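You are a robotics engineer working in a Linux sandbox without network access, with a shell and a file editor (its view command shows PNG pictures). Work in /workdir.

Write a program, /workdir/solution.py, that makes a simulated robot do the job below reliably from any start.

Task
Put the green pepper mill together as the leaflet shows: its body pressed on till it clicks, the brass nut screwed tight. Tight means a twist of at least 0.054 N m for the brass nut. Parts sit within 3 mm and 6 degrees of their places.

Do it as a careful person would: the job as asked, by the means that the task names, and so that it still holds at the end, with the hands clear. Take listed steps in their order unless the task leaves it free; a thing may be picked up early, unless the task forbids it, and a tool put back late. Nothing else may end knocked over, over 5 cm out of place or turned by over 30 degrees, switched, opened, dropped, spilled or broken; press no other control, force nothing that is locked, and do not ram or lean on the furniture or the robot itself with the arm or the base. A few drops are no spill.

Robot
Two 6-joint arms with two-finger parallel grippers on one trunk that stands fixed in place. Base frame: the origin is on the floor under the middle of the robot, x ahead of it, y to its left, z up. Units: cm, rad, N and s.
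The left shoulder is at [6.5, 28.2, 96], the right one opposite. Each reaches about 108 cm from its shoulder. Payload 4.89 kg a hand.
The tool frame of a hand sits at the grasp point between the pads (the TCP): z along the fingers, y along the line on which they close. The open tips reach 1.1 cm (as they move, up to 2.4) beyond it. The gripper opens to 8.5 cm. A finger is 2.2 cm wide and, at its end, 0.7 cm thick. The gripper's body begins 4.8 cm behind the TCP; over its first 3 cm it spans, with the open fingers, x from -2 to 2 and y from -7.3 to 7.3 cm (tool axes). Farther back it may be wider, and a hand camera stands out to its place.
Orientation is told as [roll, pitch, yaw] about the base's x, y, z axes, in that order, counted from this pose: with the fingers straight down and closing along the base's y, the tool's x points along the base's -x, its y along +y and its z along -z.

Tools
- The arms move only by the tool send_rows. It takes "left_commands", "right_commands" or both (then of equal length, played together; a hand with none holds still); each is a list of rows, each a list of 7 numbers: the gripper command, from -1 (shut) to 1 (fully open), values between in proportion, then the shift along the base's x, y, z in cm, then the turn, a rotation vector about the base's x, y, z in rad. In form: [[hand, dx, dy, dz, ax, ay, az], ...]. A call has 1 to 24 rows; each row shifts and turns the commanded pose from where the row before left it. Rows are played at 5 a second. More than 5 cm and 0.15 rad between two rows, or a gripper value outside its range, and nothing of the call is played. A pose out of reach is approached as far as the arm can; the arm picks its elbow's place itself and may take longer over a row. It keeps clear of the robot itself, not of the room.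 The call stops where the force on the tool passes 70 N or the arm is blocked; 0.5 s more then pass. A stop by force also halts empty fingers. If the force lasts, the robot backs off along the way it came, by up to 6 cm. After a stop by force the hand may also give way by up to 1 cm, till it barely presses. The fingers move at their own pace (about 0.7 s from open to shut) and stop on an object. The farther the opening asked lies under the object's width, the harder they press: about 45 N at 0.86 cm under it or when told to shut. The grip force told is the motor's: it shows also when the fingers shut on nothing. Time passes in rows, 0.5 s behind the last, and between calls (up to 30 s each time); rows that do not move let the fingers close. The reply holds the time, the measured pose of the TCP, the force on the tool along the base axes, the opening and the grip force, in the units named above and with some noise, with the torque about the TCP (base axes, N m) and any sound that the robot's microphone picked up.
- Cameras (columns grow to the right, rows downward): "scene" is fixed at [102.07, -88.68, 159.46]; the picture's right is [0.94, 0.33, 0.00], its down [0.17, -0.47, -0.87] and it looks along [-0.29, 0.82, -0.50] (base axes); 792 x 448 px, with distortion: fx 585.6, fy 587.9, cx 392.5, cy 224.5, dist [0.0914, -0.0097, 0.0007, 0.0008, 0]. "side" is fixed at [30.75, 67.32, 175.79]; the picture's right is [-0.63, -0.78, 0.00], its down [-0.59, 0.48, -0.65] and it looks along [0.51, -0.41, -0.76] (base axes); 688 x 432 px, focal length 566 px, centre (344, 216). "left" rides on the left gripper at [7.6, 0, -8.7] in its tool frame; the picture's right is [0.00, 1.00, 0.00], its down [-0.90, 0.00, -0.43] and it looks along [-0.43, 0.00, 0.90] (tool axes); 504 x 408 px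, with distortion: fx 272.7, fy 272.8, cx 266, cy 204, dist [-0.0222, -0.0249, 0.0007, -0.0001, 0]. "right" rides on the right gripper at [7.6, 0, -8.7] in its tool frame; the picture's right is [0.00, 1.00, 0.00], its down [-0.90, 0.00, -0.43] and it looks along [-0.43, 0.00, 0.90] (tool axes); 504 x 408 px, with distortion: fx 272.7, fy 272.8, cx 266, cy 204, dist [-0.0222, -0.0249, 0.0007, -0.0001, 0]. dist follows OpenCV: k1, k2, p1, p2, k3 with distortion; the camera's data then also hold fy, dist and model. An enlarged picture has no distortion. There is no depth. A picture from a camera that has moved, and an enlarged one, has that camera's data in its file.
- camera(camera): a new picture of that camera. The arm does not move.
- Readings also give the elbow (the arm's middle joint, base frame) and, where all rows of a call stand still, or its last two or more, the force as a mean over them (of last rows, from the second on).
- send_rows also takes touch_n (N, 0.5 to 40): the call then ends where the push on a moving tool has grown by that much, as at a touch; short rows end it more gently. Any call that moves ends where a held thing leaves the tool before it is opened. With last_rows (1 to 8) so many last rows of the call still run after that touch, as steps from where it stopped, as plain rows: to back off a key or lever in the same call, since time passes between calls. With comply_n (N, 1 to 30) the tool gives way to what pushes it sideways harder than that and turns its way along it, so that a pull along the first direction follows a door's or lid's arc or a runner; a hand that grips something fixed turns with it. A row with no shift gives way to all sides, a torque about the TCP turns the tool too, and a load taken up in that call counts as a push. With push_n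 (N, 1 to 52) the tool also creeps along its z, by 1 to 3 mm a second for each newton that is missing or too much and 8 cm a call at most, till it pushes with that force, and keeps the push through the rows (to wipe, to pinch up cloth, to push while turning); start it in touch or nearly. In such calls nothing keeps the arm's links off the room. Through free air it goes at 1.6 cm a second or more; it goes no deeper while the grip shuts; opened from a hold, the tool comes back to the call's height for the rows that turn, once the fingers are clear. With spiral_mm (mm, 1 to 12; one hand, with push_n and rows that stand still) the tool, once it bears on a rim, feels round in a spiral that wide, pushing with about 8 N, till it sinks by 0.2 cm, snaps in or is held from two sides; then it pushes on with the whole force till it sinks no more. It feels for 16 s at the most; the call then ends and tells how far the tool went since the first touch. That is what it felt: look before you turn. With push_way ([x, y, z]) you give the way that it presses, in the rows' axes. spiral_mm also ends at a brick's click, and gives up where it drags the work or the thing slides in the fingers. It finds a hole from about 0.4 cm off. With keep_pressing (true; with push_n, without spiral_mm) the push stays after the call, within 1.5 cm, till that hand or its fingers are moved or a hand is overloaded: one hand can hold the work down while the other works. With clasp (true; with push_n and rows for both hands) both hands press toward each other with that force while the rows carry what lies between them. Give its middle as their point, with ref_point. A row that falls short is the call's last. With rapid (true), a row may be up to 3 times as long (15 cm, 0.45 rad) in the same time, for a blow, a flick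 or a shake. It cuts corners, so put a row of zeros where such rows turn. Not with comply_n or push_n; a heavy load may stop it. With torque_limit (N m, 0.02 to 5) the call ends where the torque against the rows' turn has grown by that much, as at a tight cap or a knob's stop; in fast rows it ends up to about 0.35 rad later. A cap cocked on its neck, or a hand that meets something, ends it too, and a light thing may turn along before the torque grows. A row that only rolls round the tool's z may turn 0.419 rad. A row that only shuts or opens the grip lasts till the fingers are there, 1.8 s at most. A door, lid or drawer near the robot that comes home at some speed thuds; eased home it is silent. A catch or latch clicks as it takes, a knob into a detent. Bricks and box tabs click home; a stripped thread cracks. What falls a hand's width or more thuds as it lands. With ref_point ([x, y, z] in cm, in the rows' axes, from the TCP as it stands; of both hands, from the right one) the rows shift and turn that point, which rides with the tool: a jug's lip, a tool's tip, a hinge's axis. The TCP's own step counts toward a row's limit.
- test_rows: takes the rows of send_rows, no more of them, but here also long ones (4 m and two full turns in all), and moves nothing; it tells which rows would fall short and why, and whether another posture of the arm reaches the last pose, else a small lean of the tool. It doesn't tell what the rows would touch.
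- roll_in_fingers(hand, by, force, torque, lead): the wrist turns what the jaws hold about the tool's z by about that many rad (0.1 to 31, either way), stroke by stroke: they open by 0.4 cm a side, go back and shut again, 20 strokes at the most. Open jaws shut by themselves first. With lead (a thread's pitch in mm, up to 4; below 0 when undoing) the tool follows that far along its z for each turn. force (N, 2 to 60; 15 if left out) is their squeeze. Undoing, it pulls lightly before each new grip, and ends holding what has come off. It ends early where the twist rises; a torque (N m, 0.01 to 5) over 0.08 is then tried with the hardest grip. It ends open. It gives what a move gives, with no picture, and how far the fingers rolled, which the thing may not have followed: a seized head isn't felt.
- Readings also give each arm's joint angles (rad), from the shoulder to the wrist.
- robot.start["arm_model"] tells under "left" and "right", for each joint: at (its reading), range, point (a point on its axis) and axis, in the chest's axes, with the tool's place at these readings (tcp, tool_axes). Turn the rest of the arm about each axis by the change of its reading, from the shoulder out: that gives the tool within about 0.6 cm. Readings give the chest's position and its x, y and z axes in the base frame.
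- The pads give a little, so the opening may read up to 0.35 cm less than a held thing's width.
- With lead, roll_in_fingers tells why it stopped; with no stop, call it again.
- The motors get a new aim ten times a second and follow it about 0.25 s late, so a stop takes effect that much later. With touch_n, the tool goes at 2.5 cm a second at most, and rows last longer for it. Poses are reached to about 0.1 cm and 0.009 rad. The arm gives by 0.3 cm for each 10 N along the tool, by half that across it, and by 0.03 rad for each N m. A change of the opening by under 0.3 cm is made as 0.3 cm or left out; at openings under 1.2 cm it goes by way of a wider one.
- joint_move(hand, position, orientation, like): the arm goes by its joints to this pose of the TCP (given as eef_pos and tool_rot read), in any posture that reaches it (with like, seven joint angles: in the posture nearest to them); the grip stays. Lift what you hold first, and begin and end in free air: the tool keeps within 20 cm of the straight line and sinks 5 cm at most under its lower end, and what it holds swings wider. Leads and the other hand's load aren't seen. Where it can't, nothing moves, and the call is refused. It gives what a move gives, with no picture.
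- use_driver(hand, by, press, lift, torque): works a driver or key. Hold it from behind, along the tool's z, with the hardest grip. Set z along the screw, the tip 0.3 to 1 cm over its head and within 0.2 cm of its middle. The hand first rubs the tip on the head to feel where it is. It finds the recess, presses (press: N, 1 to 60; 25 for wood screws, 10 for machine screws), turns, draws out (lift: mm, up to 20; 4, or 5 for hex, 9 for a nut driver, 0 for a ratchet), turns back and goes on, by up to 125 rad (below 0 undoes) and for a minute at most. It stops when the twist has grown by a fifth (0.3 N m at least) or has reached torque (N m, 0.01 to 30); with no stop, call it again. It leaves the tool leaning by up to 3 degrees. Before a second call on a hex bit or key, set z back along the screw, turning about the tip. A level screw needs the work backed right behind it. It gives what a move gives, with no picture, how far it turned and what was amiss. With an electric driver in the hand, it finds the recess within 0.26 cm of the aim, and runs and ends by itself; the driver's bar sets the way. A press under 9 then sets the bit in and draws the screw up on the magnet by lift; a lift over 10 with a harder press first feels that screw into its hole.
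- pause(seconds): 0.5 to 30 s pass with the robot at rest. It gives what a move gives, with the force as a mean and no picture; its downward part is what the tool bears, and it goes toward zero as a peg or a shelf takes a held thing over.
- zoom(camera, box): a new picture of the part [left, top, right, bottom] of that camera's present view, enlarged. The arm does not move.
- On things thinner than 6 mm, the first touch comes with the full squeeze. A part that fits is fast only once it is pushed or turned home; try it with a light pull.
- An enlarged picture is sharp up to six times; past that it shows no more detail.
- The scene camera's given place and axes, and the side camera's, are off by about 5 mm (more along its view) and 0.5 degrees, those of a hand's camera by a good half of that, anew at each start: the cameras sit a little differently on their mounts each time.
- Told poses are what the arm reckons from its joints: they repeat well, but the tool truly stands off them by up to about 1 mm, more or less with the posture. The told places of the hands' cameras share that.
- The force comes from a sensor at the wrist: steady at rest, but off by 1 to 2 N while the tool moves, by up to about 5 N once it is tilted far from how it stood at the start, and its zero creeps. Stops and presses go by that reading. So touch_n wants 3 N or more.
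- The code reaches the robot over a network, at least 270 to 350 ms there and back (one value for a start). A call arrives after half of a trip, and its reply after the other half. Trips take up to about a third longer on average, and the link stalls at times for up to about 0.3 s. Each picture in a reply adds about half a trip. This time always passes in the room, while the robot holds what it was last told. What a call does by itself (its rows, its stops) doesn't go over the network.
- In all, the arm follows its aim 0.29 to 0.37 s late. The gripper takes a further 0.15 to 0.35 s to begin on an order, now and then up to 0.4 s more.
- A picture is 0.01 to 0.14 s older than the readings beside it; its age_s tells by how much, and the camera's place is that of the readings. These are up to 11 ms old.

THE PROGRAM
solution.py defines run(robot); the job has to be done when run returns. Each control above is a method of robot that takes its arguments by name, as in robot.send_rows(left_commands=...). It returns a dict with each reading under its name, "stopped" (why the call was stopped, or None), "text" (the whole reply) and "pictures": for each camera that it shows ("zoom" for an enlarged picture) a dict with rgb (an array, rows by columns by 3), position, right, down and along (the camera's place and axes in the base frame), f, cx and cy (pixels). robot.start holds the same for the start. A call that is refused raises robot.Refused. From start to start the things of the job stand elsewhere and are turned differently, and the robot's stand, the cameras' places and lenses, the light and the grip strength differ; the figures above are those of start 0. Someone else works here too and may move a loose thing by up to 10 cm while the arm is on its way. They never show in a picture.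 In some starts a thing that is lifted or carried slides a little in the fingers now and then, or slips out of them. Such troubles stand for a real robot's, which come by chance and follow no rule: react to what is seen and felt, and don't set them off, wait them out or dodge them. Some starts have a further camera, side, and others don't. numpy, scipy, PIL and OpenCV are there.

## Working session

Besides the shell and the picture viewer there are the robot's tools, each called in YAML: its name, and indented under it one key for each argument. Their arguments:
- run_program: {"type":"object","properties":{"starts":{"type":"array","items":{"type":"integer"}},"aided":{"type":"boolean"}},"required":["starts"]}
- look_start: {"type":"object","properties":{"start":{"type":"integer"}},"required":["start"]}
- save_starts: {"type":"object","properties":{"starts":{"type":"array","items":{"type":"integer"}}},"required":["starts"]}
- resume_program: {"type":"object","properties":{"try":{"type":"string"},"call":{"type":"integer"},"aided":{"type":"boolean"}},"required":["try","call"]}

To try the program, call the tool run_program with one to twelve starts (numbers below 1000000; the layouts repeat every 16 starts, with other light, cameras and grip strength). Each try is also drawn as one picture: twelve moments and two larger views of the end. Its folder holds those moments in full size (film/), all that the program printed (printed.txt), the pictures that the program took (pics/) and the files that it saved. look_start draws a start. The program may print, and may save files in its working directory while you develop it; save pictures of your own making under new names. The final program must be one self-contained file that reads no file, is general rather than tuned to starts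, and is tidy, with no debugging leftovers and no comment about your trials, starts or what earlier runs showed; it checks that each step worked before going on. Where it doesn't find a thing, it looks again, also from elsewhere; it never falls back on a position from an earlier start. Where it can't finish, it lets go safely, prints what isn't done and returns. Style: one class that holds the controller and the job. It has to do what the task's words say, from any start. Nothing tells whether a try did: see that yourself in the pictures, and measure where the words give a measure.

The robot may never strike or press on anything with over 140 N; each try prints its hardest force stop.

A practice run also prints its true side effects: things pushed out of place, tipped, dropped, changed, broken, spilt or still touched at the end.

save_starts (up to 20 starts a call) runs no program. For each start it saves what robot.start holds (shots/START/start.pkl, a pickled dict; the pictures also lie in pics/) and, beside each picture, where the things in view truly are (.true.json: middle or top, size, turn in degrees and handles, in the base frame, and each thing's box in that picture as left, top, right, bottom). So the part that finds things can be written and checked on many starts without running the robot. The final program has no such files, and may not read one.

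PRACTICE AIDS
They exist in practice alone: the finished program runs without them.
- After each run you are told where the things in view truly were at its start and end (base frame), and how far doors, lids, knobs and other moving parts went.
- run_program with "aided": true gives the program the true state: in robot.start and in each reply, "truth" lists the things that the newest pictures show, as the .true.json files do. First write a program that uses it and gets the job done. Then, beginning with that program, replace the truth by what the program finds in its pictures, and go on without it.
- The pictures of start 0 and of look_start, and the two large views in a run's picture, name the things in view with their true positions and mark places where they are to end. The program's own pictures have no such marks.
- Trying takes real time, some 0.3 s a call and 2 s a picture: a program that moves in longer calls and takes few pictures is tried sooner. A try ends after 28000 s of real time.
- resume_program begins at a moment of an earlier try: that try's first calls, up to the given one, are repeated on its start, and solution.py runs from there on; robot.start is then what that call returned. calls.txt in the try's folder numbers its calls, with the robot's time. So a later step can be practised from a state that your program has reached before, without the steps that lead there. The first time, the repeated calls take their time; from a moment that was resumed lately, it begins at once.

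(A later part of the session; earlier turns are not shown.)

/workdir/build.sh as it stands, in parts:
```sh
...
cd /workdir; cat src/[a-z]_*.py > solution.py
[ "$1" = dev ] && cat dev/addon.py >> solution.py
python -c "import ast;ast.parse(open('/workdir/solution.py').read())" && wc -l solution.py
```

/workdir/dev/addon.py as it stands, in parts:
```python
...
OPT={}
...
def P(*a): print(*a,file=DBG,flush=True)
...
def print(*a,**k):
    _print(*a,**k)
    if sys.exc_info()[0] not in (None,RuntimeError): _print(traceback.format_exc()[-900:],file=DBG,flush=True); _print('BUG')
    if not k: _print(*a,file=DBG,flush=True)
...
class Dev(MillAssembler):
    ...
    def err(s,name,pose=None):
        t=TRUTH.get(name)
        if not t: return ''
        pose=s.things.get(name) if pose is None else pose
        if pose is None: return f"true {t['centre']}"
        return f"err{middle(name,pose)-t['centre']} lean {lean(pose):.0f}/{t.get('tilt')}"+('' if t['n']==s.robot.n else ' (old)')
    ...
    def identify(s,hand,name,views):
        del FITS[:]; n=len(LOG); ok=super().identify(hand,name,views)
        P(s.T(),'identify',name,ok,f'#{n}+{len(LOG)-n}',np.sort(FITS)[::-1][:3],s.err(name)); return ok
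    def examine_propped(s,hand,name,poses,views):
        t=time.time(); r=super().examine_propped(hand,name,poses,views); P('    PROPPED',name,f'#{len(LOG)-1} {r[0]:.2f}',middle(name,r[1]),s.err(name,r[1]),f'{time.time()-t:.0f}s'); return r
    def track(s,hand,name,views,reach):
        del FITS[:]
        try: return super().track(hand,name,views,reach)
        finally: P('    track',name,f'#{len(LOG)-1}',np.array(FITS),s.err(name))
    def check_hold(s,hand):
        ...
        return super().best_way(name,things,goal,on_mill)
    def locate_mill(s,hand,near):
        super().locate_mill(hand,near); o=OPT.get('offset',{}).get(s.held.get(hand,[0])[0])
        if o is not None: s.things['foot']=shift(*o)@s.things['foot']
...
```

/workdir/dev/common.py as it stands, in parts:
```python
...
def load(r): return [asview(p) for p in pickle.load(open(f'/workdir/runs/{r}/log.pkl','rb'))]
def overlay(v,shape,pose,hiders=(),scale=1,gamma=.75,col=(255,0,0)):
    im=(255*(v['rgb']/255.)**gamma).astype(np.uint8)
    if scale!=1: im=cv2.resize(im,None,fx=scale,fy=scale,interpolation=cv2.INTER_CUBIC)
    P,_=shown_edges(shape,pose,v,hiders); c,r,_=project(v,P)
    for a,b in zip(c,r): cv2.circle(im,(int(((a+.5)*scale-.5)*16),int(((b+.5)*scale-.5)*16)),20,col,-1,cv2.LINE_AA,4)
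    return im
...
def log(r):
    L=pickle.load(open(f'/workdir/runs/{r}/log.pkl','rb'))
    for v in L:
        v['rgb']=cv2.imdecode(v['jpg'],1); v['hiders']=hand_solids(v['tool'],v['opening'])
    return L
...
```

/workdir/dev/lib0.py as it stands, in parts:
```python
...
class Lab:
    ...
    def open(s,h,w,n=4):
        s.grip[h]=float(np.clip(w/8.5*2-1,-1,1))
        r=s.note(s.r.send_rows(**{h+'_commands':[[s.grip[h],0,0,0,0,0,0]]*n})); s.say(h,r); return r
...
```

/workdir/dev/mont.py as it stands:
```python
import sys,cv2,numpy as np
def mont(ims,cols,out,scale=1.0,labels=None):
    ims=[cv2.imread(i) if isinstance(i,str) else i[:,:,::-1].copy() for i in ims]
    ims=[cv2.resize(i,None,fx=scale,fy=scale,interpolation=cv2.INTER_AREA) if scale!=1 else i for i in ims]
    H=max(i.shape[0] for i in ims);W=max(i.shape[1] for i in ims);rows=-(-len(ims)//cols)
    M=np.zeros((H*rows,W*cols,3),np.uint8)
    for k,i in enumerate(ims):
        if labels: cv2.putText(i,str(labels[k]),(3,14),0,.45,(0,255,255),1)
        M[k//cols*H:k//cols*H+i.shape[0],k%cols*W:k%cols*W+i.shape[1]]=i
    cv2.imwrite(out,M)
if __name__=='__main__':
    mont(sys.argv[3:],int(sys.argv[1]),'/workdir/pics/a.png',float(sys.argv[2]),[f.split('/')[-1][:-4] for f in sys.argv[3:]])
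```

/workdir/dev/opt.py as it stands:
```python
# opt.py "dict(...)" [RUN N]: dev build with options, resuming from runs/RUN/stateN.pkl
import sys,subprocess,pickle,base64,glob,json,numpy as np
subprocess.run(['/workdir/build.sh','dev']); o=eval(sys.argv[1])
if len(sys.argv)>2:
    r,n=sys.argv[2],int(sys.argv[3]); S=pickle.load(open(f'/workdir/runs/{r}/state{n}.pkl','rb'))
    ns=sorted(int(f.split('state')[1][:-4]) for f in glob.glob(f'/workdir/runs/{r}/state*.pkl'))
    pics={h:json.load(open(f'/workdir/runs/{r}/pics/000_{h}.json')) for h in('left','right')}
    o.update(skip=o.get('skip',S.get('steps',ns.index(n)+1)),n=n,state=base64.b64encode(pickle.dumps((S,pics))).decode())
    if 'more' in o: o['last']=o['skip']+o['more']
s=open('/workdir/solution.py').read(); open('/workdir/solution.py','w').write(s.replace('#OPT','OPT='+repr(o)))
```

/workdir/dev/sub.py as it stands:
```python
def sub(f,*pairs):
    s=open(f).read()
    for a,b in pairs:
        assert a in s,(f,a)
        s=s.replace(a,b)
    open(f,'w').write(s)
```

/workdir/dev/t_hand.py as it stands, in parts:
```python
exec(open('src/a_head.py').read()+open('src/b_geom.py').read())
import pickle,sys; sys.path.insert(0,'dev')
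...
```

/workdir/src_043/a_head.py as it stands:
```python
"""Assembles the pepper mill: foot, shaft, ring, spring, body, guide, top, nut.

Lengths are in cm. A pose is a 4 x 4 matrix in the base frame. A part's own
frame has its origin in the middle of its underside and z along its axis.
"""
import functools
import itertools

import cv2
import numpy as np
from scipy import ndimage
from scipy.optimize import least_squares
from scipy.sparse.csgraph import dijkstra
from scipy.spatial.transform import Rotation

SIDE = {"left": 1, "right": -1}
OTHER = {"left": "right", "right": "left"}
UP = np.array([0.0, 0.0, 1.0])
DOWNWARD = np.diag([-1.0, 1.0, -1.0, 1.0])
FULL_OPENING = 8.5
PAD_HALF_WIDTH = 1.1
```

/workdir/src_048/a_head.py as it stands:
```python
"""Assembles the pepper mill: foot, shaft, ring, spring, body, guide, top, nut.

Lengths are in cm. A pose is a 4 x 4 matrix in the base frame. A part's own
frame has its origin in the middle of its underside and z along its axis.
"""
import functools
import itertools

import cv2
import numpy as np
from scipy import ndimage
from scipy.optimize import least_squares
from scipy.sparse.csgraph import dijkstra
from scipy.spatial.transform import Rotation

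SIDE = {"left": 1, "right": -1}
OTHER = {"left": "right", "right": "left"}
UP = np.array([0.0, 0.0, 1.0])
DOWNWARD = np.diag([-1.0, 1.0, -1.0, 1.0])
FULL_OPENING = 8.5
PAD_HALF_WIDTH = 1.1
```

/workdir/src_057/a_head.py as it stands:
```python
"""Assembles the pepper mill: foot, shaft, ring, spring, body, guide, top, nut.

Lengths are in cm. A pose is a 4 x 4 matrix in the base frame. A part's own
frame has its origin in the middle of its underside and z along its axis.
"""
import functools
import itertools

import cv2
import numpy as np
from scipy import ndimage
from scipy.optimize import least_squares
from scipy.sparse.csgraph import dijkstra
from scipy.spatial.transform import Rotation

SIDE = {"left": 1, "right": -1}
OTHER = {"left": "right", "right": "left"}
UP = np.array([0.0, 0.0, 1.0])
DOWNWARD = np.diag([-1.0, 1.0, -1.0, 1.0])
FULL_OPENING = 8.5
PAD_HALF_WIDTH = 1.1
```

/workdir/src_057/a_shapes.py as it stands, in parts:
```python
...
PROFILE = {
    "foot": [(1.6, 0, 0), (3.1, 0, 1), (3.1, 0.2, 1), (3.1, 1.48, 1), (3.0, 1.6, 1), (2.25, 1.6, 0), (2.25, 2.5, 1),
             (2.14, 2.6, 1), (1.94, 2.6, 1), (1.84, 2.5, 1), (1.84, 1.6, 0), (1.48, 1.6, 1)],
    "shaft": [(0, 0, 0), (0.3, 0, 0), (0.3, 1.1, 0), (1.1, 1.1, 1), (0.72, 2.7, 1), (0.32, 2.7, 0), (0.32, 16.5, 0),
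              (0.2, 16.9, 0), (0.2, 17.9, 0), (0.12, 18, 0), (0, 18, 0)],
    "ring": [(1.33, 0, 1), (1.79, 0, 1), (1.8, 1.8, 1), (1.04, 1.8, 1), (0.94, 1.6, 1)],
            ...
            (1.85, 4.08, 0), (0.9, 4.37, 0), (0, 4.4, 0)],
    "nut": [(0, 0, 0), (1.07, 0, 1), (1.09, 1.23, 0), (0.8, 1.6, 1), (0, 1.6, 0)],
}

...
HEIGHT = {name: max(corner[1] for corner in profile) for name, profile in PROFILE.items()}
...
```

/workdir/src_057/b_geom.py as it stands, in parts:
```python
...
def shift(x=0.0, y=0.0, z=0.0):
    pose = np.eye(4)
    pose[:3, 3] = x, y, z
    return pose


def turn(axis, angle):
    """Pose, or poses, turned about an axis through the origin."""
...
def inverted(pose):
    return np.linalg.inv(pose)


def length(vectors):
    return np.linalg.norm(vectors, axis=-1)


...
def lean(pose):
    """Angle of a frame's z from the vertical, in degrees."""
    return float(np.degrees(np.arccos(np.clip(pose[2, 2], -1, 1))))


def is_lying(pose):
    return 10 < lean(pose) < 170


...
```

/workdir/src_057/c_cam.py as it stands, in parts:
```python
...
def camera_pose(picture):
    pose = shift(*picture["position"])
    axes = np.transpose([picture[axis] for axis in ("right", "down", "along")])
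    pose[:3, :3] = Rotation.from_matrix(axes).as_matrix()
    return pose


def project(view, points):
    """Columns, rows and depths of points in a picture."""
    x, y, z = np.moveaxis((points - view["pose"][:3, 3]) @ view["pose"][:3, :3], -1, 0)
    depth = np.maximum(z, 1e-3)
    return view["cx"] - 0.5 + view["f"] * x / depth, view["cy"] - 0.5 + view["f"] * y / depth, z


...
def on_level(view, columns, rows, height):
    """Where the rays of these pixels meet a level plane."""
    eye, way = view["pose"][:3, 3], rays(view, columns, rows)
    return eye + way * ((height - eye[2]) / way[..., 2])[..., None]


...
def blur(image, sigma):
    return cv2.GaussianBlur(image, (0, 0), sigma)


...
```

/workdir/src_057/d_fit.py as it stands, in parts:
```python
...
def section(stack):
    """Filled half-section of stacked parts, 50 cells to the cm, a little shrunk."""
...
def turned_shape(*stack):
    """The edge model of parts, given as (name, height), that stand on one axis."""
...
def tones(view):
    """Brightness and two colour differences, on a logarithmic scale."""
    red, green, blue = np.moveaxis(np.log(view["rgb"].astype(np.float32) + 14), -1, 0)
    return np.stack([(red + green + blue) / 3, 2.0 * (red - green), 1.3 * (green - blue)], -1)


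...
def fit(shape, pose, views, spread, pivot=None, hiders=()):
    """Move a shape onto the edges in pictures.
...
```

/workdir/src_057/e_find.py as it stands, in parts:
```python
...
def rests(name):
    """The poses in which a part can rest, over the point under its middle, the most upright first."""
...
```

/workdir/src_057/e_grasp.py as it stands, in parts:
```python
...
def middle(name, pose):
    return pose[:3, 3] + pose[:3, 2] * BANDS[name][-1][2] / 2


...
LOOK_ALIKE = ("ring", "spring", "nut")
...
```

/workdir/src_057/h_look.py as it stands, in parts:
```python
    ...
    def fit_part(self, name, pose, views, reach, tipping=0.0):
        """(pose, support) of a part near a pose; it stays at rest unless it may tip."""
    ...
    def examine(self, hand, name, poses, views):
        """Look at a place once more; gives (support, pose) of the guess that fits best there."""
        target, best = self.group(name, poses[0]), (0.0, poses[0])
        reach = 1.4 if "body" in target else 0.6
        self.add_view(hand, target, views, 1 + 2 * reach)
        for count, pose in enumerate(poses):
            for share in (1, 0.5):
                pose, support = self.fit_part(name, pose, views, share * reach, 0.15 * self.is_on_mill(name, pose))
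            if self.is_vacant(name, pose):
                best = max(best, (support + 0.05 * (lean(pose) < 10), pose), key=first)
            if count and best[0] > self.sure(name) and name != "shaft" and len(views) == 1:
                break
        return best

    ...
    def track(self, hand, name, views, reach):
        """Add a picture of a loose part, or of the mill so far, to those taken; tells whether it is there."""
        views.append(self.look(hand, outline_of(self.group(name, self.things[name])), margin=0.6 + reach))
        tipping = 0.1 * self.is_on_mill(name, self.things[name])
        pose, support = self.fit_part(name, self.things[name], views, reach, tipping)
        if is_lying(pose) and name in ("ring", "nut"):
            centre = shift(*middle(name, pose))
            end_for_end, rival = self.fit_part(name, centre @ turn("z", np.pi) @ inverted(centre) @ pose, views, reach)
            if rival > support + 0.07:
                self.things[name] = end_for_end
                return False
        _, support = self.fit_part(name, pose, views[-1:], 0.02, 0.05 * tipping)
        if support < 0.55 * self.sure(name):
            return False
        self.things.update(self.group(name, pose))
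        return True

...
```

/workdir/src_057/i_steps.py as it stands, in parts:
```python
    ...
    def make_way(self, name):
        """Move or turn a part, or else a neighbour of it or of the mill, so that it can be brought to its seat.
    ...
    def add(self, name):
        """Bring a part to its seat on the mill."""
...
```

View /workdir/pics/a.png

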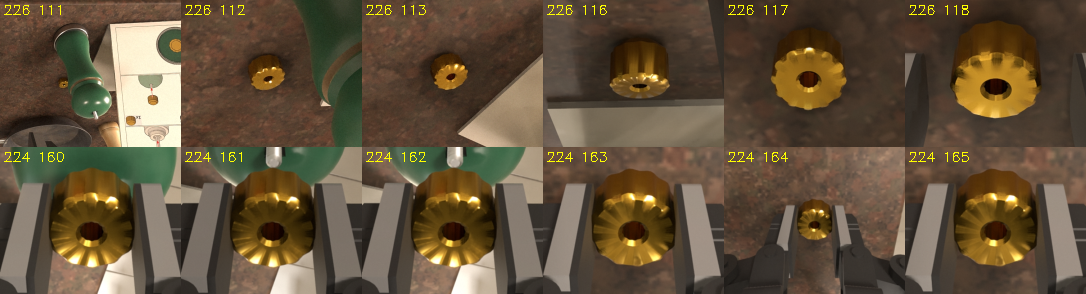

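```bash
cd /workdir; cat > dev/t_flip.py <<'E'
exec(open('/workdir/dev/common.py').read())
import json,os
from PIL import Image
def raw(r,i):
    p=sorted(glob.glob(f'/workdir/runs/{r}/pics/*_zoom.png'))[i]; j=json.load(open(p[:-4]+'.json'))
    v=dict(rgb=np.array(Image.open(p).convert('RGB')),f=j['f'],cx=j['cx'],cy=j['cy'],pose=camera_pose(j),hiders=())
    t=tones(v); m=ndimage.binary_opening(ndimage.binary_fill_holes(blur(t[...,2],2)>np.median(t[...,2])+.45),iterations=4); lab,n=ndimage.label(m)
    k=1+np.argmax(ndimage.sum(m,lab,range(1,n+1))); rr,cc=ndimage.center_of_mass(lab==k)
    return v,on_level(v,np.array(cc),np.array(rr),90.8)
if not os.path.exists('/workdir/dev/flip.pkl'):
    D=[('flip',f'{r} {i}',*raw('058_start'+r,i)) for r,k in (('224',[119,120,127,128,129]),('226',[112,113,116,117,118,156,163,164,165,166,167])) for i in k]
    for r in sorted(glob.glob('/workdir/runs/047*')+glob.glob('/workdir/runs/056*')):
        for i,v in enumerate(log(r.split('/')[-1])):
            t=v['truth'].get('nut')
            if t and v['tag'] in('add_view','examine','track') and not v['held'] and t['centre'][2]<91 and t.get('tilt',0)<5:
                c,w,_=project(v,np.array(t['centre']))
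                if abs(c-252)<90 and abs(w-204)<90 and v['f']/length(v['pose'][:3,3]-t['centre'])>30:
                    D.append(('up',f'{r[-3:]} {i} {v["tag"]}',{k:v[k] for k in('rgb','f','cx','cy','pose','hiders')},np.array(t['centre'])))
    pickle.dump(D,open('/workdir/dev/flip.pkl','wb'))
D=pickle.load(open('/workdir/dev/flip.pkl','rb'))
def sup(v,c,rest):
    pose=shift(c[0],c[1],90)@rest
    for reach in(.6,.3): pose,s=fit(turned_shape(('nut',0.)),pose,[v],(reach,reach,.1,0,0,0),shift(*middle('nut',pose)))
    return s,pose
base=PROFILE['nut'][1:]
V={'old':[(0,0,0)],'rim':[(0,1.0,0),(.27,1.0,0),(.27,.1,0),(.37,0,1)],'two':[(0,1.0,0),(.27,1.0,0),(.27,.1,1),(.37,0,1)]}
if __name__=='__main__':
  R=[r for r in rests('nut') if not is_lying(r)]; print([lean(r) for r in R])
  for k,hole in V.items():
    PROFILE['nut']=hole+base; section.cache_clear()
    S={'flip':[],'up':[]}; ims=[]
    for kind,tag,v,c in D:
        a,b=(sup(v,c,r) for r in R); S[kind].append((a[0],b[0]))
        if kind=='flip' and k=='two': ims.append(overlay(v,turned_shape(('nut',0.)),b[1],col=(0,255,255)))
    f,u=np.array(S['flip']),np.array(S['up'])
    print(k,'flipped: up',f[:,0],'\n   flip-up',f[:,1]-f[:,0]); print('   upright',len(u),'support',np.percentile(u[:,0],[0,5,50,100]),'flip-up',np.percentile(u[:,1]-u[:,0],[0,50,90,95,100]))
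  mont([ims[i] for i in(2,3,4,7,8,9)],3,'/workdir/pics/a.png',.7)
E
python dev/t_flip.py
```

```text
[0.0, 180.0]
old flipped: up [0.52 0.48 0.48 0.48 0.58 0.5  0.44 0.58 0.51 0.54 0.6  0.49 0.54 0.55 0.53 0.52] 
   flip-up [0.1  0.06 0.21 0.18 0.12 0.02 0.1  0.08 0.14 0.15 0.15 0.14 0.1  0.11 0.12 0.14]
   upright 106 support [0.63 0.66 0.75 0.84] flip-up [-0.33 -0.05  0.01  0.02  0.04]
rim flipped: up [0.52 0.48 0.48 0.48 0.58 0.5  0.44 0.58 0.51 0.54 0.6  0.49 0.54 0.55 0.53 0.52] 
   flip-up [0.03 0.01 0.18 0.2  0.11 0.04 0.05 0.09 0.16 0.14 0.12 0.12 0.06 0.04 0.07 0.14]
   upright 106 support [0.63 0.66 0.75 0.84] flip-up [-0.45 -0.24 -0.18 -0.18  0.01]
two flipped: up [0.52 0.48 0.48 0.48 0.58 0.5  0.44 0.58 0.51 0.54 0.6  0.49 0.54 0.55 0.53 0.52] 
   flip-up [0.05 0.03 0.19 0.22 0.13 0.05 0.08 0.12 0.17 0.14 0.13 0.14 0.07 0.06 0.09 0.17]
   upright 106 support [0.63 0.66 0.75 0.84] flip-up [-0.44 -0.28 -0.22 -0.21  0.01]
```

View /workdir/pics/a.png

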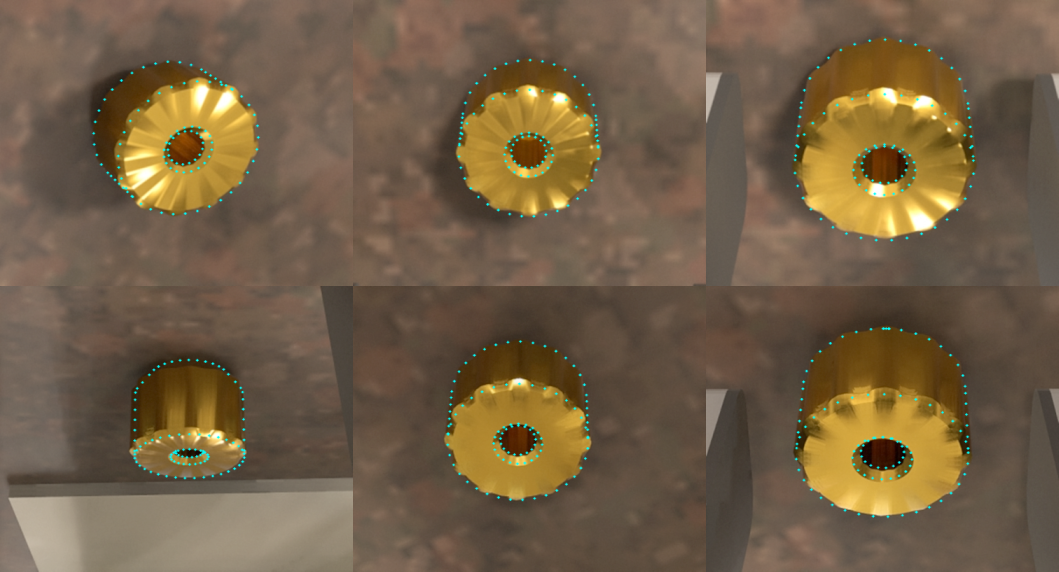

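```bash
cd /workdir; cat > dev/t_flip2.py <<'E'
__name__='x'; exec(open('/workdir/dev/t_flip.py').read())
R=[r for r in rests('nut') if not is_lying(r)]; F=[d for d in D if d[0]=='flip']
up=np.array([sup(v,c,R[0])[0] for _,_,v,c in F]); res=[]
for ri,dz,ro in itertools.product((.21,.24,.27),(.06,.11),(.31,.34,.37)):
  for nm,b in (('same',base),('cham',[(.97,0,1),(1.08,.1,0)]+base[1:])):
    PROFILE['nut']=[(0,1.,0),(ri,1.,0),(ri,dz,1),(ro,0,1)]+b; section.cache_clear()
    s=np.array([sup(v,c,R[1])[0] for _,_,v,c in F]); res.append(((s-up).mean(),(s-up).min(),s.min(),ri,dz,ro,nm))
for r in sorted(res,reverse=True)[:8]: print(np.array(r[:6]),r[6])
for r in [r for r in sorted(res,reverse=True) if r[6]=='same'][:3]: print(np.array(r[:6]),r[6])
PROFILE['nut']=V['two']+base; section.cache_clear()
for kind,tag,v,c in D:
    if kind=='up':
        a,b=(sup(v,c,r)[0] for r in R)
        if b-a>-.19: print(tag,a,b,v['pose'][:3,3]-c)
E
python dev/t_flip2.py
```

```text
[0.16 0.01 0.46 0.27 0.11 0.37] cham
[0.13 0.   0.44 0.24 0.11 0.37] cham
[0.12 0.03 0.55 0.27 0.06 0.31] same
[ 0.12 -0.02  0.41  0.27  0.06  0.37] cham
[0.12 0.04 0.52 0.27 0.06 0.37] same
[ 0.12 -0.02  0.41  0.24  0.06  0.37] cham
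[ 0.11 -0.04  0.42  0.27  0.11  0.34] cham
[0.11 0.03 0.5  0.27 0.11 0.37] same
[0.12 0.03 0.55 0.27 0.06 0.31] same
[0.12 0.04 0.52 0.27 0.06 0.37] same
[0.11 0.03 0.5  0.27 0.11 0.37] same
150 112 track 0.754492050220089 0.5730290685141164 [-12.3   -0.06  13.22]
157 54 track 0.6523841375239483 0.6615666171401826 [-3.93 16.53  3.68]
163 174 track 0.6886742182107246 0.5064316119010099 [-17.93   5.2    2.49]
```

```bash
cd /workdir; python - <<'E'
import sys; sys.path.insert(0,'dev')
from sub import sub
sub('src/a_head.py',
('''    "nut": [(0, 0, 0), (1.07, 0, 1), (1.09, 1.23, 0), (0.8, 1.6, 1), (0, 1.6, 0)],
''','''    "nut": [(0, 1, 0), (0.27, 1, 0), (0.27, 0.1, 1), (0.37, 0, 1), (1.07, 0, 1), (1.09, 1.23, 0), (0.8, 1.6, 1),
            (0, 1.6, 0)],
'''))
sub('src/h_look.py',
('''                best = max(best, (support + 0.05 * (lean(pose) < 10), pose), key=first)
''','''                likely = not is_lying(pose) if name == "nut" else lean(pose) < 10
                best = max(best, (support + 0.05 * likely, pose), key=first)
'''),
('''        if is_lying(pose) and name in ("ring", "nut"):
            centre = shift(*middle(name, pose))
            end_for_end, rival = self.fit_part(name, centre @ turn("z", np.pi) @ inverted(centre) @ pose, views, reach)
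''','''        if name in ("ring", "nut") and not tipping:
            centre, half_turn = shift(*middle(name, pose)), turn("z" if is_lying(pose) else "x", np.pi)
            end_for_end, rival = self.fit_part(name, centre @ half_turn @ inverted(centre) @ pose, views, reach)
'''))
E
cat > dev/t_flip3.py <<'E'
exec(open('/workdir/dev/common.py').read())
# rival margins for standing parts in logged views
for name in ('ring','nut','top','guide','body'):
    R=[r for r in rests(name) if not is_lying(r)]; out={}
    for r in sorted(glob.glob('/workdir/runs/047*')+glob.glob('/workdir/runs/056*'))[::1 if name=='ring' else 3]:
        for i,v in enumerate(log(r.split('/')[-1])):
            t=v['truth'].get(name)
            if t and v['tag'] in('add_view','examine','track') and not v['held'] and t['centre'][2]<90.1+HEIGHT[name]/2 and t.get('tilt',0)<5:
                c=np.array(t['centre']); a,b,_=project(v,c)
                if abs(a-252)<60 and abs(b-204)<60 and v['f']/length(v['pose'][:3,3]-c)*HEIGHT[name]>50:
                    s=[]
                    for rest in R:
                        pose=shift(c[0],c[1],90)@rest
                        for reach in(.6,.3): pose,x=fit(turned_shape((name,0.)),pose,[v],(reach,reach,.1,0,0,0),shift(*middle(name,pose)))
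                        s.append(x)
                    out.setdefault(v['tag']=='track',[]).append((s[0],s[-1]-s[0]))
    for k,u in out.items(): u=np.array(u); print(name,len(R),'track' if k else 'far',len(u),'support',np.nanpercentile(u[:,0],[0,5,50]),'flip-up',np.nanpercentile(u[:,1],[0,50,90,95,100]))
E
python dev/t_flip3.py
```

```text
ring 2 far 21 support [0.78 0.8  0.83] flip-up [-0.4  -0.35 -0.31 -0.31 -0.29]
ring 2 track 62 support [0.77 0.79 0.88] flip-up [-0.41 -0.3  -0.27 -0.26 -0.23]
nut 2 far 13 support [0.64 0.66 0.69] flip-up [-0.16 -0.06  0.03  0.04  0.04]
nut 2 track 25 support [0.69 0.72 0.78] flip-up [-0.25 -0.06  0.01  0.01  0.01]
top 2 far 12 support [0.63 0.63 0.69] flip-up [-0.48 -0.43 -0.33 -0.31 -0.3 ]
top 2 track 36 support [0.07 0.19 0.69] flip-up [-0.64 -0.43 -0.15 -0.04  0.01]
guide 2 far 12 support [0.63 0.63 0.72] flip-up [-0.26 -0.2  -0.18 -0.17 -0.17]
guide 2 track 21 support [0.71 0.72 0.8 ] flip-up [-0.37 -0.26 -0.18 -0.17 -0.16]
body 2 far 4 support [0.71 0.71 0.74] flip-up [-0.59 -0.53 -0.5  -0.5  -0.5 ]
body 2 track 14 support [0.37 0.54 0.72] flip-up [-0.52 -0.45 -0.24 -0.21 -0.16]Traceback (most recent call last):
  File "<stdin>", line 3, in <module>
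  File "/workdir/dev/sub.py", line 4, in sub
    assert a in s,(f,a)
           ^^^^^^
AssertionError: ('src/a_head.py', '    "nut": [(0, 0, 0), (1.07, 0, 1), (1.09, 1.23, 0), (0.8, 1.6, 1), (0, 1.6, 0)],\n')
```

```bash
cd /workdir; grep -n '"nut": \[(0, 0, 0)' src/*; python - <<'E'
import sys,subprocess; sys.path.insert(0,'dev')
from sub import sub
f=subprocess.check_output('''grep -l '"nut": \\[(0, 0, 0)' src/*''',shell=True,text=True).strip()
sub(f,
('''    "nut": [(0, 0, 0), (1.07, 0, 1), (1.09, 1.23, 0), (0.8, 1.6, 1), (0, 1.6, 0)],
''','''    "nut": [(0, 1, 0), (0.27, 1, 0), (0.27, 0.1, 1), (0.37, 0, 1), (1.07, 0, 1), (1.09, 1.23, 0), (0.8, 1.6, 1),
            (0, 1.6, 0)],
'''))
sub('src/h_look.py',
('''                best = max(best, (support + 0.05 * (lean(pose) < 10), pose), key=first)
''','''                likely = not is_lying(pose) if name == "nut" else lean(pose) < 10
                best = max(best, (support + 0.05 * likely, pose), key=first)
'''),
('''        if is_lying(pose) and name in ("ring", "nut"):
            centre = shift(*middle(name, pose))
            end_for_end, rival = self.fit_part(name, centre @ turn("z", np.pi) @ inverted(centre) @ pose, views, reach)
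''','''        if name in ("ring", "nut") and not tipping:
            centre, half_turn = shift(*middle(name, pose)), turn("z" if is_lying(pose) else "x", np.pi)
            end_for_end, rival = self.fit_part(name, centre @ half_turn @ inverted(centre) @ pose, views, reach)
'''))
sub('dev/addon.py',
('''    def locate_mill(s,hand,near):
''','''    def add(s,name):
        if name in OPT.get('flip',()):
            OPT['flip'].remove(name); c=shift(*middle(name,s.things[name])); s.things[name]=c@turn('x',np.pi)@inverted(c)@s.things[name]; s.blind=True
            try:
                for _ in range(4):
                    if lean(s.things[name])>10: s.make_way(name)
            finally: s.blind=False
            P('FLIPPED',s.err(name)); s.things.pop(name); raise RuntimeError('TEST FLIP')
        return super().add(name)
    def locate_mill(s,hand,near):
'''),
('''        del FITS[:]
        try: return super().track(hand,name,views,reach)
''','''        del FITS[:]
        if getattr(s,'blind',0) and name in LOOK_ALIKE:
            c=shift(*middle(name,s.things[name])); F=c@turn('z' if is_lying(s.things[name]) else 'x',np.pi)@inverted(c); s.things[name]=F@s.things[name]
            r=super().track(hand,name,views,reach)
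            c=shift(*middle(name,s.things[name])); F=c@turn('z' if is_lying(s.things[name]) else 'x',np.pi)@inverted(c); s.things[name]=F@s.things[name]
            P('    blind track',r,np.array(FITS)); return r
        try: return super().track(hand,name,views,reach)
'''))
E
sed -i "s/for name in ('ring','nut','top','guide','body')/for name in ('nut',)/; s/::1 if name=='ring' else 3/::1/" dev/t_flip3.py; python dev/t_flip3.py; python dev/opt.py "dict(flip=['ring','nut'])"
```

```text
src/a_shapes.py:16:    "nut": [(0, 0, 0), (1.07, 0, 1), (1.09, 1.23, 0), (0.8, 1.6, 1), (0, 1.6, 0)],
nut 2 far 31 support [0.63 0.64 0.69] flip-up [-0.31 -0.26 -0.22 -0.22 -0.19]
nut 2 track 70 support [0.69 0.72 0.78] flip-up [-0.44 -0.29 -0.23 -0.21 -0.18]
2178 solution.py
```

run_program:
  starts: [168,169,170,171,173]
  aided: true

```text
start 168: the program ran to its end; ended at 1115 s after 494 calls; force stops 0; side effects: none; picture: runs/059_start168/film.png
truly, at the start (base frame, cm): mill foot middle [71.6, -1.1, 91.3], turned -163.0 degrees; mill shaft middle [73.1, -16.7, 99.7], turned -56.0 degrees; grinding ring middle [60.9, -20.9, 90.9], turned 143.0 degrees; mill spring middle [64.0, 3.8, 91.2], turned -34.0 degrees; shaft guide middle [57.7, 12.9, 91.3], turned -180.0 degrees; green mill top middle [65.8, 11.7, 92.2], turned 38.0 degrees; green mill body middle [74.4, 10.5, 95.6], turned -88.0 degrees; brass nut middle [64.1, -9.6, 90.8], turned -144.0 degrees; leaflet middle [66.6, 38.8, 103.3], turned -87.0 degrees; shaft rack middle [73.1, -16.7, 90.9], turned -56.0 degrees
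truly, at the end (base frame, cm): mill foot middle [71.6, -1.1, 91.3], turned -163.0 degrees; mill shaft middle [71.6, -1.2, 99.6], turned -53.0 degrees; grinding ring middle [71.6, -1.1, 92.5], turned 125.0 degrees; mill spring middle [71.6, -1.2, 94.4], turned -44.0 degrees; shaft guide middle [71.6, -1.1, 102.9], turned 150.0 degrees; green mill top middle [71.6, -1.2, 105.3], turned 37.0 degrees; green mill body middle [71.6, -1.1, 97.2], turned -90.0 degrees; brass nut middle [71.6, -1.2, 108.3], turned 170.0 degrees; leaflet middle [66.6, 38.8, 103.3], turned -87.0 degrees; dish cloth middle [66.7, -38.2, 90.1], its own corners [[54.6, -25.8, 90.3], [54.1, -49.5, 90.1], [78.0, -50.1, 90.1], [78.5, -26.4, 90.1]], 100% lying open
truly, parts that move: salt mill nut turns from 0 (shut) to 180 (open) degrees: 0 at the start, 0 to 0 on the way, 0 at the end; salt mill head turns from 0 (shut) to 360 (open) degrees: 0 at the start, 0 to 0 on the way, 0 at the end; kitchen scale tare button slides from 0 (shut) to 2 (open) mm: -0 at the start, -0 to -0 on the way, -0 at the end; kettle switch turns from 0 (shut) to 14 (open) degrees: 0 at the start, 0 to 0 on the way, 0 at the end
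Trouble: the ring didn't stay where it was put.
Trouble: the right hand finds no place to look from.
Trouble: TEST FLIP.

start 169: the program ran to its end; ended at 1161 s after 525 calls; force stops 0; side effects: none; picture: runs/059_start169/film.png
truly, at the start (base frame, cm): mill foot middle [65.4, 13.0, 91.3], turned 62.0 degrees; mill shaft middle [73.6, -5.1, 99.7], turned -122.0 degrees; grinding ring middle [57.2, 14.9, 90.9], turned 162.0 degrees; mill spring middle [72.6, 2.8, 91.2], turned 71.0 degrees; shaft guide middle [64.1, 0.4, 91.3], turned 71.0 degrees; green mill top middle [65.7, 22.3, 92.2], turned 9.0 degrees; green mill body middle [74.7, 21.1, 95.6], turned -87.0 degrees; brass nut middle [57.5, 4.0, 90.8], turned -60.0 degrees; leaflet middle [68.0, 49.0, 103.3], turned -90.0 degrees; salt mill nut middle [93.0, 44.0, 108.4], turned to 0.0 degrees (shut 0.0, open 180.0); salt mill head middle [93.0, 44.0, 105.2], turned to 0.0 degrees (shut 0.0, open 360.0); salt mill middle [93.0, 44.0, 96.3], turned -90.0 degrees
truly, at the end (base frame, cm): mill foot middle [60.7, -7.9, 91.3], turned 47.0 degrees; mill shaft middle [60.7, -7.9, 99.6], turned -111.0 degrees; grinding ring middle [60.7, -7.9, 92.5], turned -136.0 degrees; mill spring middle [60.6, -7.9, 94.4], turned 35.0 degrees; shaft guide middle [60.7, -7.9, 102.9], turned 59.0 degrees; green mill top middle [60.7, -7.9, 105.3], turned -109.0 degrees; green mill body middle [60.7, -7.9, 97.2], turned -147.0 degrees; brass nut middle [60.7, -7.9, 108.3], turned -13.0 degrees; leaflet middle [68.0, 49.0, 103.3], turned -90.0 degrees; dish cloth middle [66.7, -28.2, 90.1], its own corners [[54.6, -15.8, 90.3], [54.1, -39.5, 90.1], [78.0, -40.1, 90.1], [78.5, -16.4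, 90.1]], 100% lying open
truly, parts that move: salt mill nut turns from 0 (shut) to 180 (open) degrees: 0 at the start, 0 to 0 on the way, 0 at the end; salt mill head turns from 0 (shut) to 360 (open) degrees: 0 at the start, 0 to 0 on the way, 0 at the end; kitchen scale tare button slides from 0 (shut) to 2 (open) mm: -0 at the start, -0 to -0 on the way, -0 at the end; kettle switch turns from 0 (shut) to 14 (open) degrees: 0 at the start, 0 to 0 on the way, 0 at the end
Trouble: TEST FLIP.
Trouble: the ring isn't where it was.
Trouble: the ring isn't where it was.
Trouble: the nut slipped out of the fingers.

start 170: the program ran to its end; ended at 1170 s after 505 calls; force stops 0; side effects: none; picture: runs/059_start170/film.png
truly, at the start (base frame, cm): mill foot middle [63.8, -3.9, 91.3], turned 6.0 degrees; mill shaft middle [79.4, -3.7, 99.7], turned -109.0 degrees; grinding ring middle [62.1, 15.1, 90.9], turned 112.0 degrees; mill spring middle [66.5, -18.5, 91.2], turned 66.0 degrees; shaft guide middle [64.1, 3.9, 91.3], turned 87.0 degrees; green mill top middle [71.9, 13.9, 92.2], turned 121.0 degrees; green mill body middle [80.0, 14.0, 95.6], turned -90.0 degrees; brass nut middle [74.1, 5.2, 90.8], turned -17.0 degrees; leaflet middle [71.4, 42.8, 103.3], turned -88.0 degrees; dish cloth middle [71.7, -33.2, 90.1], its own corners [[59.6, -20.8, 90.3], [59.1, -44.4, 90.1], [83.0, -45.1, 90.1], [83.5, -21.4, 90.1]], 100% lying open; shaft rack middle [79.4, -3.7, 90.9], turned -109.0 degrees
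truly, at the end (base frame, cm): mill foot middle [65.9, 4.8, 91.3], turned 6.0 degrees; mill shaft middle [66.0, 4.8, 99.6], turned -117.0 degrees; grinding ring middle [65.9, 4.8, 92.5], turned 88.0 degrees; mill spring middle [66.0, 4.9, 94.4], turned 87.0 degrees; shaft guide middle [65.9, 4.8, 102.9], turned 103.0 degrees; green mill top middle [65.9, 4.9, 105.3], turned 63.0 degrees; green mill body middle [65.9, 4.8, 97.2], turned -137.0 degrees; brass nut middle [66.0, 4.8, 108.3], turned -14.0 degrees; leaflet middle [71.4, 42.8, 103.3], turned -88.0 degrees
truly, parts that move: salt mill nut turns from 0 (shut) to 180 (open) degrees: 0 at the start, 0 to 0 on the way, 0 at the end; salt mill head turns from 0 (shut) to 360 (open) degrees: 0 at the start, 0 to 0 on the way, 0 at the end; kettle switch turns from 0 (shut) to 14 (open) degrees: 0 at the start, 0 to 0 on the way, 0 at the end
Trouble: TEST FLIP.
Trouble: the body isn't where it was.
Trouble: TEST FLIP.

start 171: the program ran to its end; ended at 1400 s after 632 calls; force stops 0; side effects: none; picture: runs/059_start171/film.png
truly, at the start (base frame, cm): mill foot middle [81.4, -1.0, 91.3], turned 13.0 degrees; mill shaft middle [87.2, -10.2, 99.7], turned -80.0 degrees; grinding ring middle [73.1, -7.8, 90.9], turned -120.0 degrees; mill spring middle [77.9, -15.4, 91.2], turned -49.0 degrees; shaft guide middle [74.7, 15.4, 91.3], turned -6.0 degrees; green mill top middle [72.1, 6.4, 92.2], turned 54.0 degrees; green mill body middle [84.7, 14.0, 92.7], turned -120.0 degrees; brass nut middle [87.1, -17.9, 90.8], turned 90.0 degrees; dish cloth middle [81.7, -33.2, 90.1], its own corners [[69.6, -20.8, 90.3], [69.1, -44.4, 90.1], [93.0, -45.1, 90.1], [93.5, -21.4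, 90.1]], 100% lying open; leaflet middle [81.4, 43.7, 103.3], turned -89.0 degrees; shaft rack middle [87.2, -10.2, 90.9], turned -80.0 degrees
truly, at the end (base frame, cm): mill foot middle [72.6, -1.3, 91.3], turned 13.0 degrees; mill shaft middle [72.6, -1.3, 99.6], turned -75.0 degrees; grinding ring middle [72.6, -1.3, 92.5], turned -146.0 degrees; mill spring middle [72.6, -1.2, 94.4], turned -53.0 degrees; shaft guide middle [72.6, -1.3, 102.9], turned -71.0 degrees; green mill top middle [72.7, -1.3, 105.3], turned 106.0 degrees; green mill body middle [72.6, -1.3, 97.2], turned 148.0 degrees; brass nut middle [72.6, -1.3, 108.3], turned 149.0 degrees
truly, parts that move: salt mill nut turns from 0 (shut) to 180 (open) degrees: 0 at the start, 0 to 0 on the way, 0 at the end; kitchen scale tare button slides from 0 (shut) to 2 (open) mm: -0 at the start, -0 to -0 on the way, -0 at the end; salt mill head turns from 0 (shut) to 360 (open) degrees: 0 at the start, 0 to 0 on the way, 0 at the end; kettle switch turns from 0 (shut) to 14 (open) degrees: 0 at the start, 0 to 0 on the way, 0 at the end
Trouble: the ring didn't stay where it was put.
Trouble: the ring slipped out of the fingers.
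Trouble: the nut didn't come to rest where it should.
Trouble: the nut slipped out of the fingers.
Trouble: the nut slipped out of the fingers.

start 173: the program ran to its end; ended at 1804 s after 811 calls; force stops 0; side effects: none; picture: runs/059_start173/film.png
truly, at the start (base frame, cm): mill foot middle [81.6, 1.8, 91.3], turned 61.0 degrees; mill shaft middle [85.2, -11.8, 99.7], turned -90.0 degrees; grinding ring middle [75.4, -14.4, 90.9], turned 110.0 degrees; mill spring middle [67.5, 7.6, 91.2], turned 136.0 degrees; shaft guide middle [68.8, 13.7, 91.3], turned 69.0 degrees; green mill top middle [71.7, -5.2, 92.2], turned 33.0 degrees; green mill body middle [79.4, 14.1, 92.7], turned -53.0 degrees; brass nut middle [68.3, 3.0, 90.8], turned -119.0 degrees; leaflet middle [76.9, 44.3, 103.3], turned -90.0 degrees
truly, at the end (base frame, cm): mill foot middle [71.2, -9.9, 91.3], turned 137.0 degrees; mill shaft middle [71.2, -9.9, 99.6], turned -76.0 degrees; grinding ring middle [71.2, -9.9, 92.5], turned 58.0 degrees; mill spring middle [71.2, -10.0, 94.4], turned -175.0 degrees; shaft guide middle [71.2, -9.8, 102.9], turned 60.0 degrees; green mill top middle [71.3, -9.9, 105.3], turned 109.0 degrees; green mill body middle [71.2, -9.9, 97.2], turned 151.0 degrees; brass nut middle [76.4, 8.2, 90.8], turned -42.0 degrees
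truly, parts that move: salt mill head turns from 0 (shut) to 360 (open) degrees: 0 at the start, 0 to 0 on the way, 0 at the end; salt mill nut turns from 0 (shut) to 180 (open) degrees: 0 at the start, 0 to 0 on the way, 0 at the end; kitchen scale tare button slides from 0 (shut) to 2 (open) mm: -0 at the start, -0 to -0 on the way, -0 at the end; kettle switch turns from 0 (shut) to 14 (open) degrees: 0 at the start, 0 to 0 on the way, 0 at the end
Trouble: the foot isn't where it was.
Trouble: TEST FLIP.
Trouble: the spring slipped out of the fingers.
Trouble: TEST FLIP.
Trouble: the nut slipped out of the fingers.
Trouble: the nut can't be brought to the mill.
Trouble: the nut isn't where it was.
Trouble: the nut can't be brought to the mill.
Not done: put on the nut, tighten the nut.
```

```bash
cd /workdir; for f in runs/059*/dbg.txt; do echo $f; grep -A200 "== add ring" $f | grep "FLIPPED\|Trouble\|identify \(ring\|nut\).*lean \(1[0-9][0-9]\|0/1[0-9][0-9]\)\|seated \(ring\|nut\)\|Not done\|BUG" | sed 's/  */ /g' | cut -c1-120; done; grep -h "seated nut" runs/059*/dbg.txt | wc -l
```

```text
runs/059_start168/dbg.txt
Trouble: the ring didn't stay where it was put.
Trouble: the right hand finds no place to look from.
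 [171|318] seated ring True #77 [0.94] err[-0.09 -0.04 0.11] lean 0/0
FLIPPED err[-0.01 0.04 -0.08] lean 0/180
Trouble: TEST FLIP.
[382|724] identify nut True #144+2 [0.61 0.61 0.59] err[ 0.06 0.14 -0.06] lean 180/180
 [459|883] seated nut True #172 [0.71] err[-0.04 0.04 0.14] lean 0/0
runs/059_start169/dbg.txt
FLIPPED err[-0.11 -0.06 -0.04] lean 0/180
Trouble: TEST FLIP.
[159|282] identify ring True #65+2 [0.77 0.77 0.52] err[-0.03 -0.16 0.03] lean 180/180
Trouble: the ring isn't where it was.
Trouble: the ring isn't where it was.
[226|420] identify ring True #98+3 [0.83 0.83 0.56] err[ 0.01 -0.08 0.05] lean 180/180
 [284|530] seated ring True #121 [0.91] err[-0.01 -0.14 -0.01] lean 0/0
Trouble: the nut slipped out of the fingers.
 [485|921] seated nut True #186 [0.75] err[ 0.04 -0.07 -0.02] lean 0/0
runs/059_start170/dbg.txt
FLIPPED err[-0.4 0.08 0.15] lean 0/179 (old)
Trouble: TEST FLIP.
[137|254] identify ring True #58+1 [0.77 0.77 0.51] err[-0.28 0.07 0.22] lean 180/179 (old)
 [198|371] seated ring True #80 [0.94] err[-0.22 0.06 0.11] lean 0/0
Trouble: the body isn't where it was.
FLIPPED err[-0.01 0.11 0.01] lean 180/0
Trouble: TEST FLIP.
 [468|933] seated nut True #170 [0.79] err[-0.14 0.1 0.19] lean 0/0
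runs/059_start171/dbg.txt
Trouble: the ring didn't stay where it was put.
Trouble: the ring slipped out of the fingers.
 [238|423] seated ring True #103 [0.96] err[ 0.04 -0.11 0.11] lean 0/0
Trouble: the nut didn't come to rest where it should.
Trouble: the nut slipped out of the fingers.
Trouble: the nut slipped out of the fingers.
runs/059_start173/dbg.txt
FLIPPED err[-0.15 -0.06 0.02] lean 0/180
Trouble: TEST FLIP.
[189|356] identify ring True #81+1 [0.8 0.8 0.52] err[-0.16 -0.13 0.1 ] lean 180/180
 [248|478] seated ring True #102 [0.91] err[-0.11 -0.05 0.05] lean 0/0
Trouble: the spring slipped out of the fingers.
FLIPPED err[-0.3 -0.1 -0.01] lean 0/179 (old)
Trouble: TEST FLIP.
[497|976] identify nut True #185+2 [0.57 0.57 0.57] err[-0.12 -0.12 -0.05] lean 180/179 (old)
Trouble: the nut slipped out of the fingers.
4
```

```bash
cd /workdir; grep -A200 "^\[497|" runs/059_start173/dbg.txt | grep -v "identify .* True.*lean 0/0\|track foot\|hold #.* 0\.[0-9] err\|opening\|carry" | sed 's/  */ /g; s/\[ /[/g; s/ \]/]/g; s/ (old)//' | cut -c1-110 | head -90
```

```text
[497|976] identify nut True #185+2 [0.57 0.57 0.57] err[-0.12 -0.12 -0.05] lean 180/179
[497|976] pick nut right tilt 118 world 62 [69.54 4.61 92.61]
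 track nut #187 [0.6 0.5 0.6] err[-0.02 -0. -0.09] lean 180/179
 track nut #188 [0.6 0.52 0.69] err[-0.18 -0.08 -0.] lean 180/179
 track nut #189 [0.53 0.55 0.47] err[-0.13 -0.07 -0.04] lean 180/179
 [518|1029] lowered, short -0.08 [0.0, 0.8, 1.6] [70.68 10.57 91.14]
 track nut #194 [0.73 0.52 0.73] err[-0.08 -0.07 0.09] lean 89/90
[521|1032] pick nut right tilt 62 world 27 [72.52 8.75 93.02]
 track nut #195 [0.63 0.55 0.62] err[-0.14 0.02 0.13] lean 89/90
 track nut #196 [0.58 0.57 0.65] err[-0.12 -0.09 0.04] lean 89/90
 track nut #197 [0.62 0.55 0.81] err[-0.14 -0.06 0.06] lean 89/90
 [542|1073] lowered, short -0.07 [1.1, -2.8, 0.6] [71.25 5. 90.07]
 track nut #202 [0.76 0.63 0.78] err[-0.13 -0.07 0.02] lean 0/0
[550|1088] pick nut right tilt 0 world 0 [71.27 5.03 92.83]
 track nut #205 [0.74 0.48 0.74] err[-0.1 -0.05 0.11] lean 0/0
 track nut #206 [0.74 0.39 0.76] err[-0.14 -0.08 0.03] lean 0/0
 track nut #207 [0.75 0.4 0.81] err[-0.14 -0.08 0.01] lean 0/0
 stopped send_rows stopped in row 6 (right hand): the held thing left the tool; the commanded pose is now the 
 SLIP nut [72.67 1.99 98.12] lean 0 edge 62.5 1.6 0.1
Trouble: the nut slipped out of the fingers.
[583|1147] identify nut True #216+2 [0.61 0.61 0.57] err[-0.13 -0.17 -0.06] lean 180/180
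Trouble: the nut can't be brought to the mill.
[682|1430] identify nut True #240+4 [0.62 0.61 0.61] err[-0.14 -0.13 0.28] lean 0/180
[687|1448] pick nut left tilt 20 world 20 [76.16 8.09 93.31]
 track nut #246 [0.58 0.67] err[-0.25 0.13 0.32] lean 180/180
Trouble: the nut isn't where it was.
[711|1493] identify nut True #253+4 [0.63 0.63 0.62] err[-0.17 -0.16 0.04] lean 180/180
Trouble: the nut can't be brought to the mill.
Not done: put on the nut, tighten the nut.
[808|1796] == clear_hands
```

```bash
cd /workdir; cat dev/t_mc.py; ls runs/059_start173/state*
```

```text
# t_mc.py seed count mode(move|drop) [part]: planner against random displacements
exec(open('/workdir/dev/common.py').read())
import os
seed,count,mode=int(sys.argv[1]),int(sys.argv[2]),sys.argv[3]; only=sys.argv[4:] 
R={}
for r in sorted(glob.glob('/workdir/runs/03[0-9]_start*')+glob.glob('/workdir/runs/02[67]_start*')):
    ns=sorted(int(f.split('state')[1][:-4]) for f in glob.glob(r+'/state*.pkl'))
    if len(ns)>=10: R[int(r.split('start')[1])%16]=(os.path.basename(r),{len(pickle.load(open(f'{r}/state{n}.pkl','rb'))['built']):n for n in ns})
def case(k):
    rng=np.random.default_rng(k); r,ns=R[rng.choice(list(R))]; name=rng.choice(only or ORDER).item()
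    J=job_from(r,ns[1+ORDER.index(name)]); assert J.built[-1]==list(SEAT)[ORDER.index(name)]
    old=J.things[name]
    for _ in range(500):
        a=rng.uniform(0,6.3); d=rng.uniform(4,10) if mode=='move' else rng.uniform(0,12)
        if mode=='move' and name!='shaft': p=shift(d*np.cos(a),d*np.sin(a))@old
        else:
            c=middle(name,old if rng.random()<.6 else J.things['foot']); rs=[q for q in rests(name) if round(lean(q)) in eval(os.environ.get('LEAN','(0,67,80,89,90,91,93,138,178,180)'))]
            p=shift(c[0]+d*np.cos(a),c[1]+d*np.sin(a),J.level)@turn('z',rng.uniform(0,6.3))@rs[rng.integers(len(rs))]
        o=outline_of({name:p})
        if o[:,0].min()>J.edge+1 and o[:,0].max()<J.edge+31 and min(distance(o,s).min() for s in solids_of(without(J.things,name))+J.furniture[2:])>(1.5 if mode=='move' else .3): break
    if name=='spring' and p[0,2]>0.1: p=p@shift(z=2.4)@turn('y',np.pi)
    J.things[name]=p; J.fence_off(outline_of(without(J.things,'rack'))[:,0].max()); return r,J,name
def plan(J,name):
    moves=[]
    J.pick=lambda hand,part,hold:moves.append(part); J.put_down=lambda hand,goal:J.things.update({moves[-1]:goal})
    def sm(name):
        r,hand,hold,site=J.best_shift(name,'body' if 'body' in J.built else 'foot'); require(hand,'no'); moves.append(f'mill {length((site-J.site())[:3,3]):.0f}cm {r:.0f}'); J.things.update(J.group('foot',site))
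    J.shift_mill=sm
    for left in (5,4,3,2,1,0):
        risk,hand,hold=J.best_way(name,J.things,J.things['foot']@shift(z=SEAT[name]))
        if hand: return True,moves
        if not left: return False,moves
        try: J.make_way(name)
        except RuntimeError: return False,moves
if count:
  from collections import Counter
  C=Counter()
  for k in range(seed,seed+count) if count>0 else eval(os.environ['K']):
    r,J,name=case(k); p=J.things[name]; t=time.time()
    gaps={n:round(min(distance(outline_of({name:p}),s).min() for s in solids_of({n:q})),1) for n,q in without(J.things,name,*J.built[1:]).items()}
    gaps['leaf']=round(min([distance(outline_of({name:p}),s).min() for s in J.furniture[2:]]+[99]),1)
    ok,moves=plan(J,name); C[name,ok]+=1; C['moves',len(moves)]+=1
    if os.environ.get('V') or not ok or time.time()-t>60 or 'mill' in str(moves): print(ok,k,r,name,f'lean {lean(p):.0f}',(middle(name,p)-J.things['foot'][:3,3])[:2].round(0),f'x {middle(name,p)[0]:.0f}',{n:float(g) for n,g in gaps.items() if g<4},moves,f'{time.time()-t:.0f}s',flush=True)
  print(sorted((k[0],k[1],v) for k,v in C.items()))
runs/059_start173/state118.pkl
runs/059_start173/state248.pkl
runs/059_start173/state312.pkl
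runs/059_start173/state34.pkl
runs/059_start173/state345.pkl
runs/059_start173/state357.pkl
runs/059_start173/state389.pkl
runs/059_start173/state428.pkl
runs/059_start173/state811.pkl
runs/059_start173/state89.pkl
```

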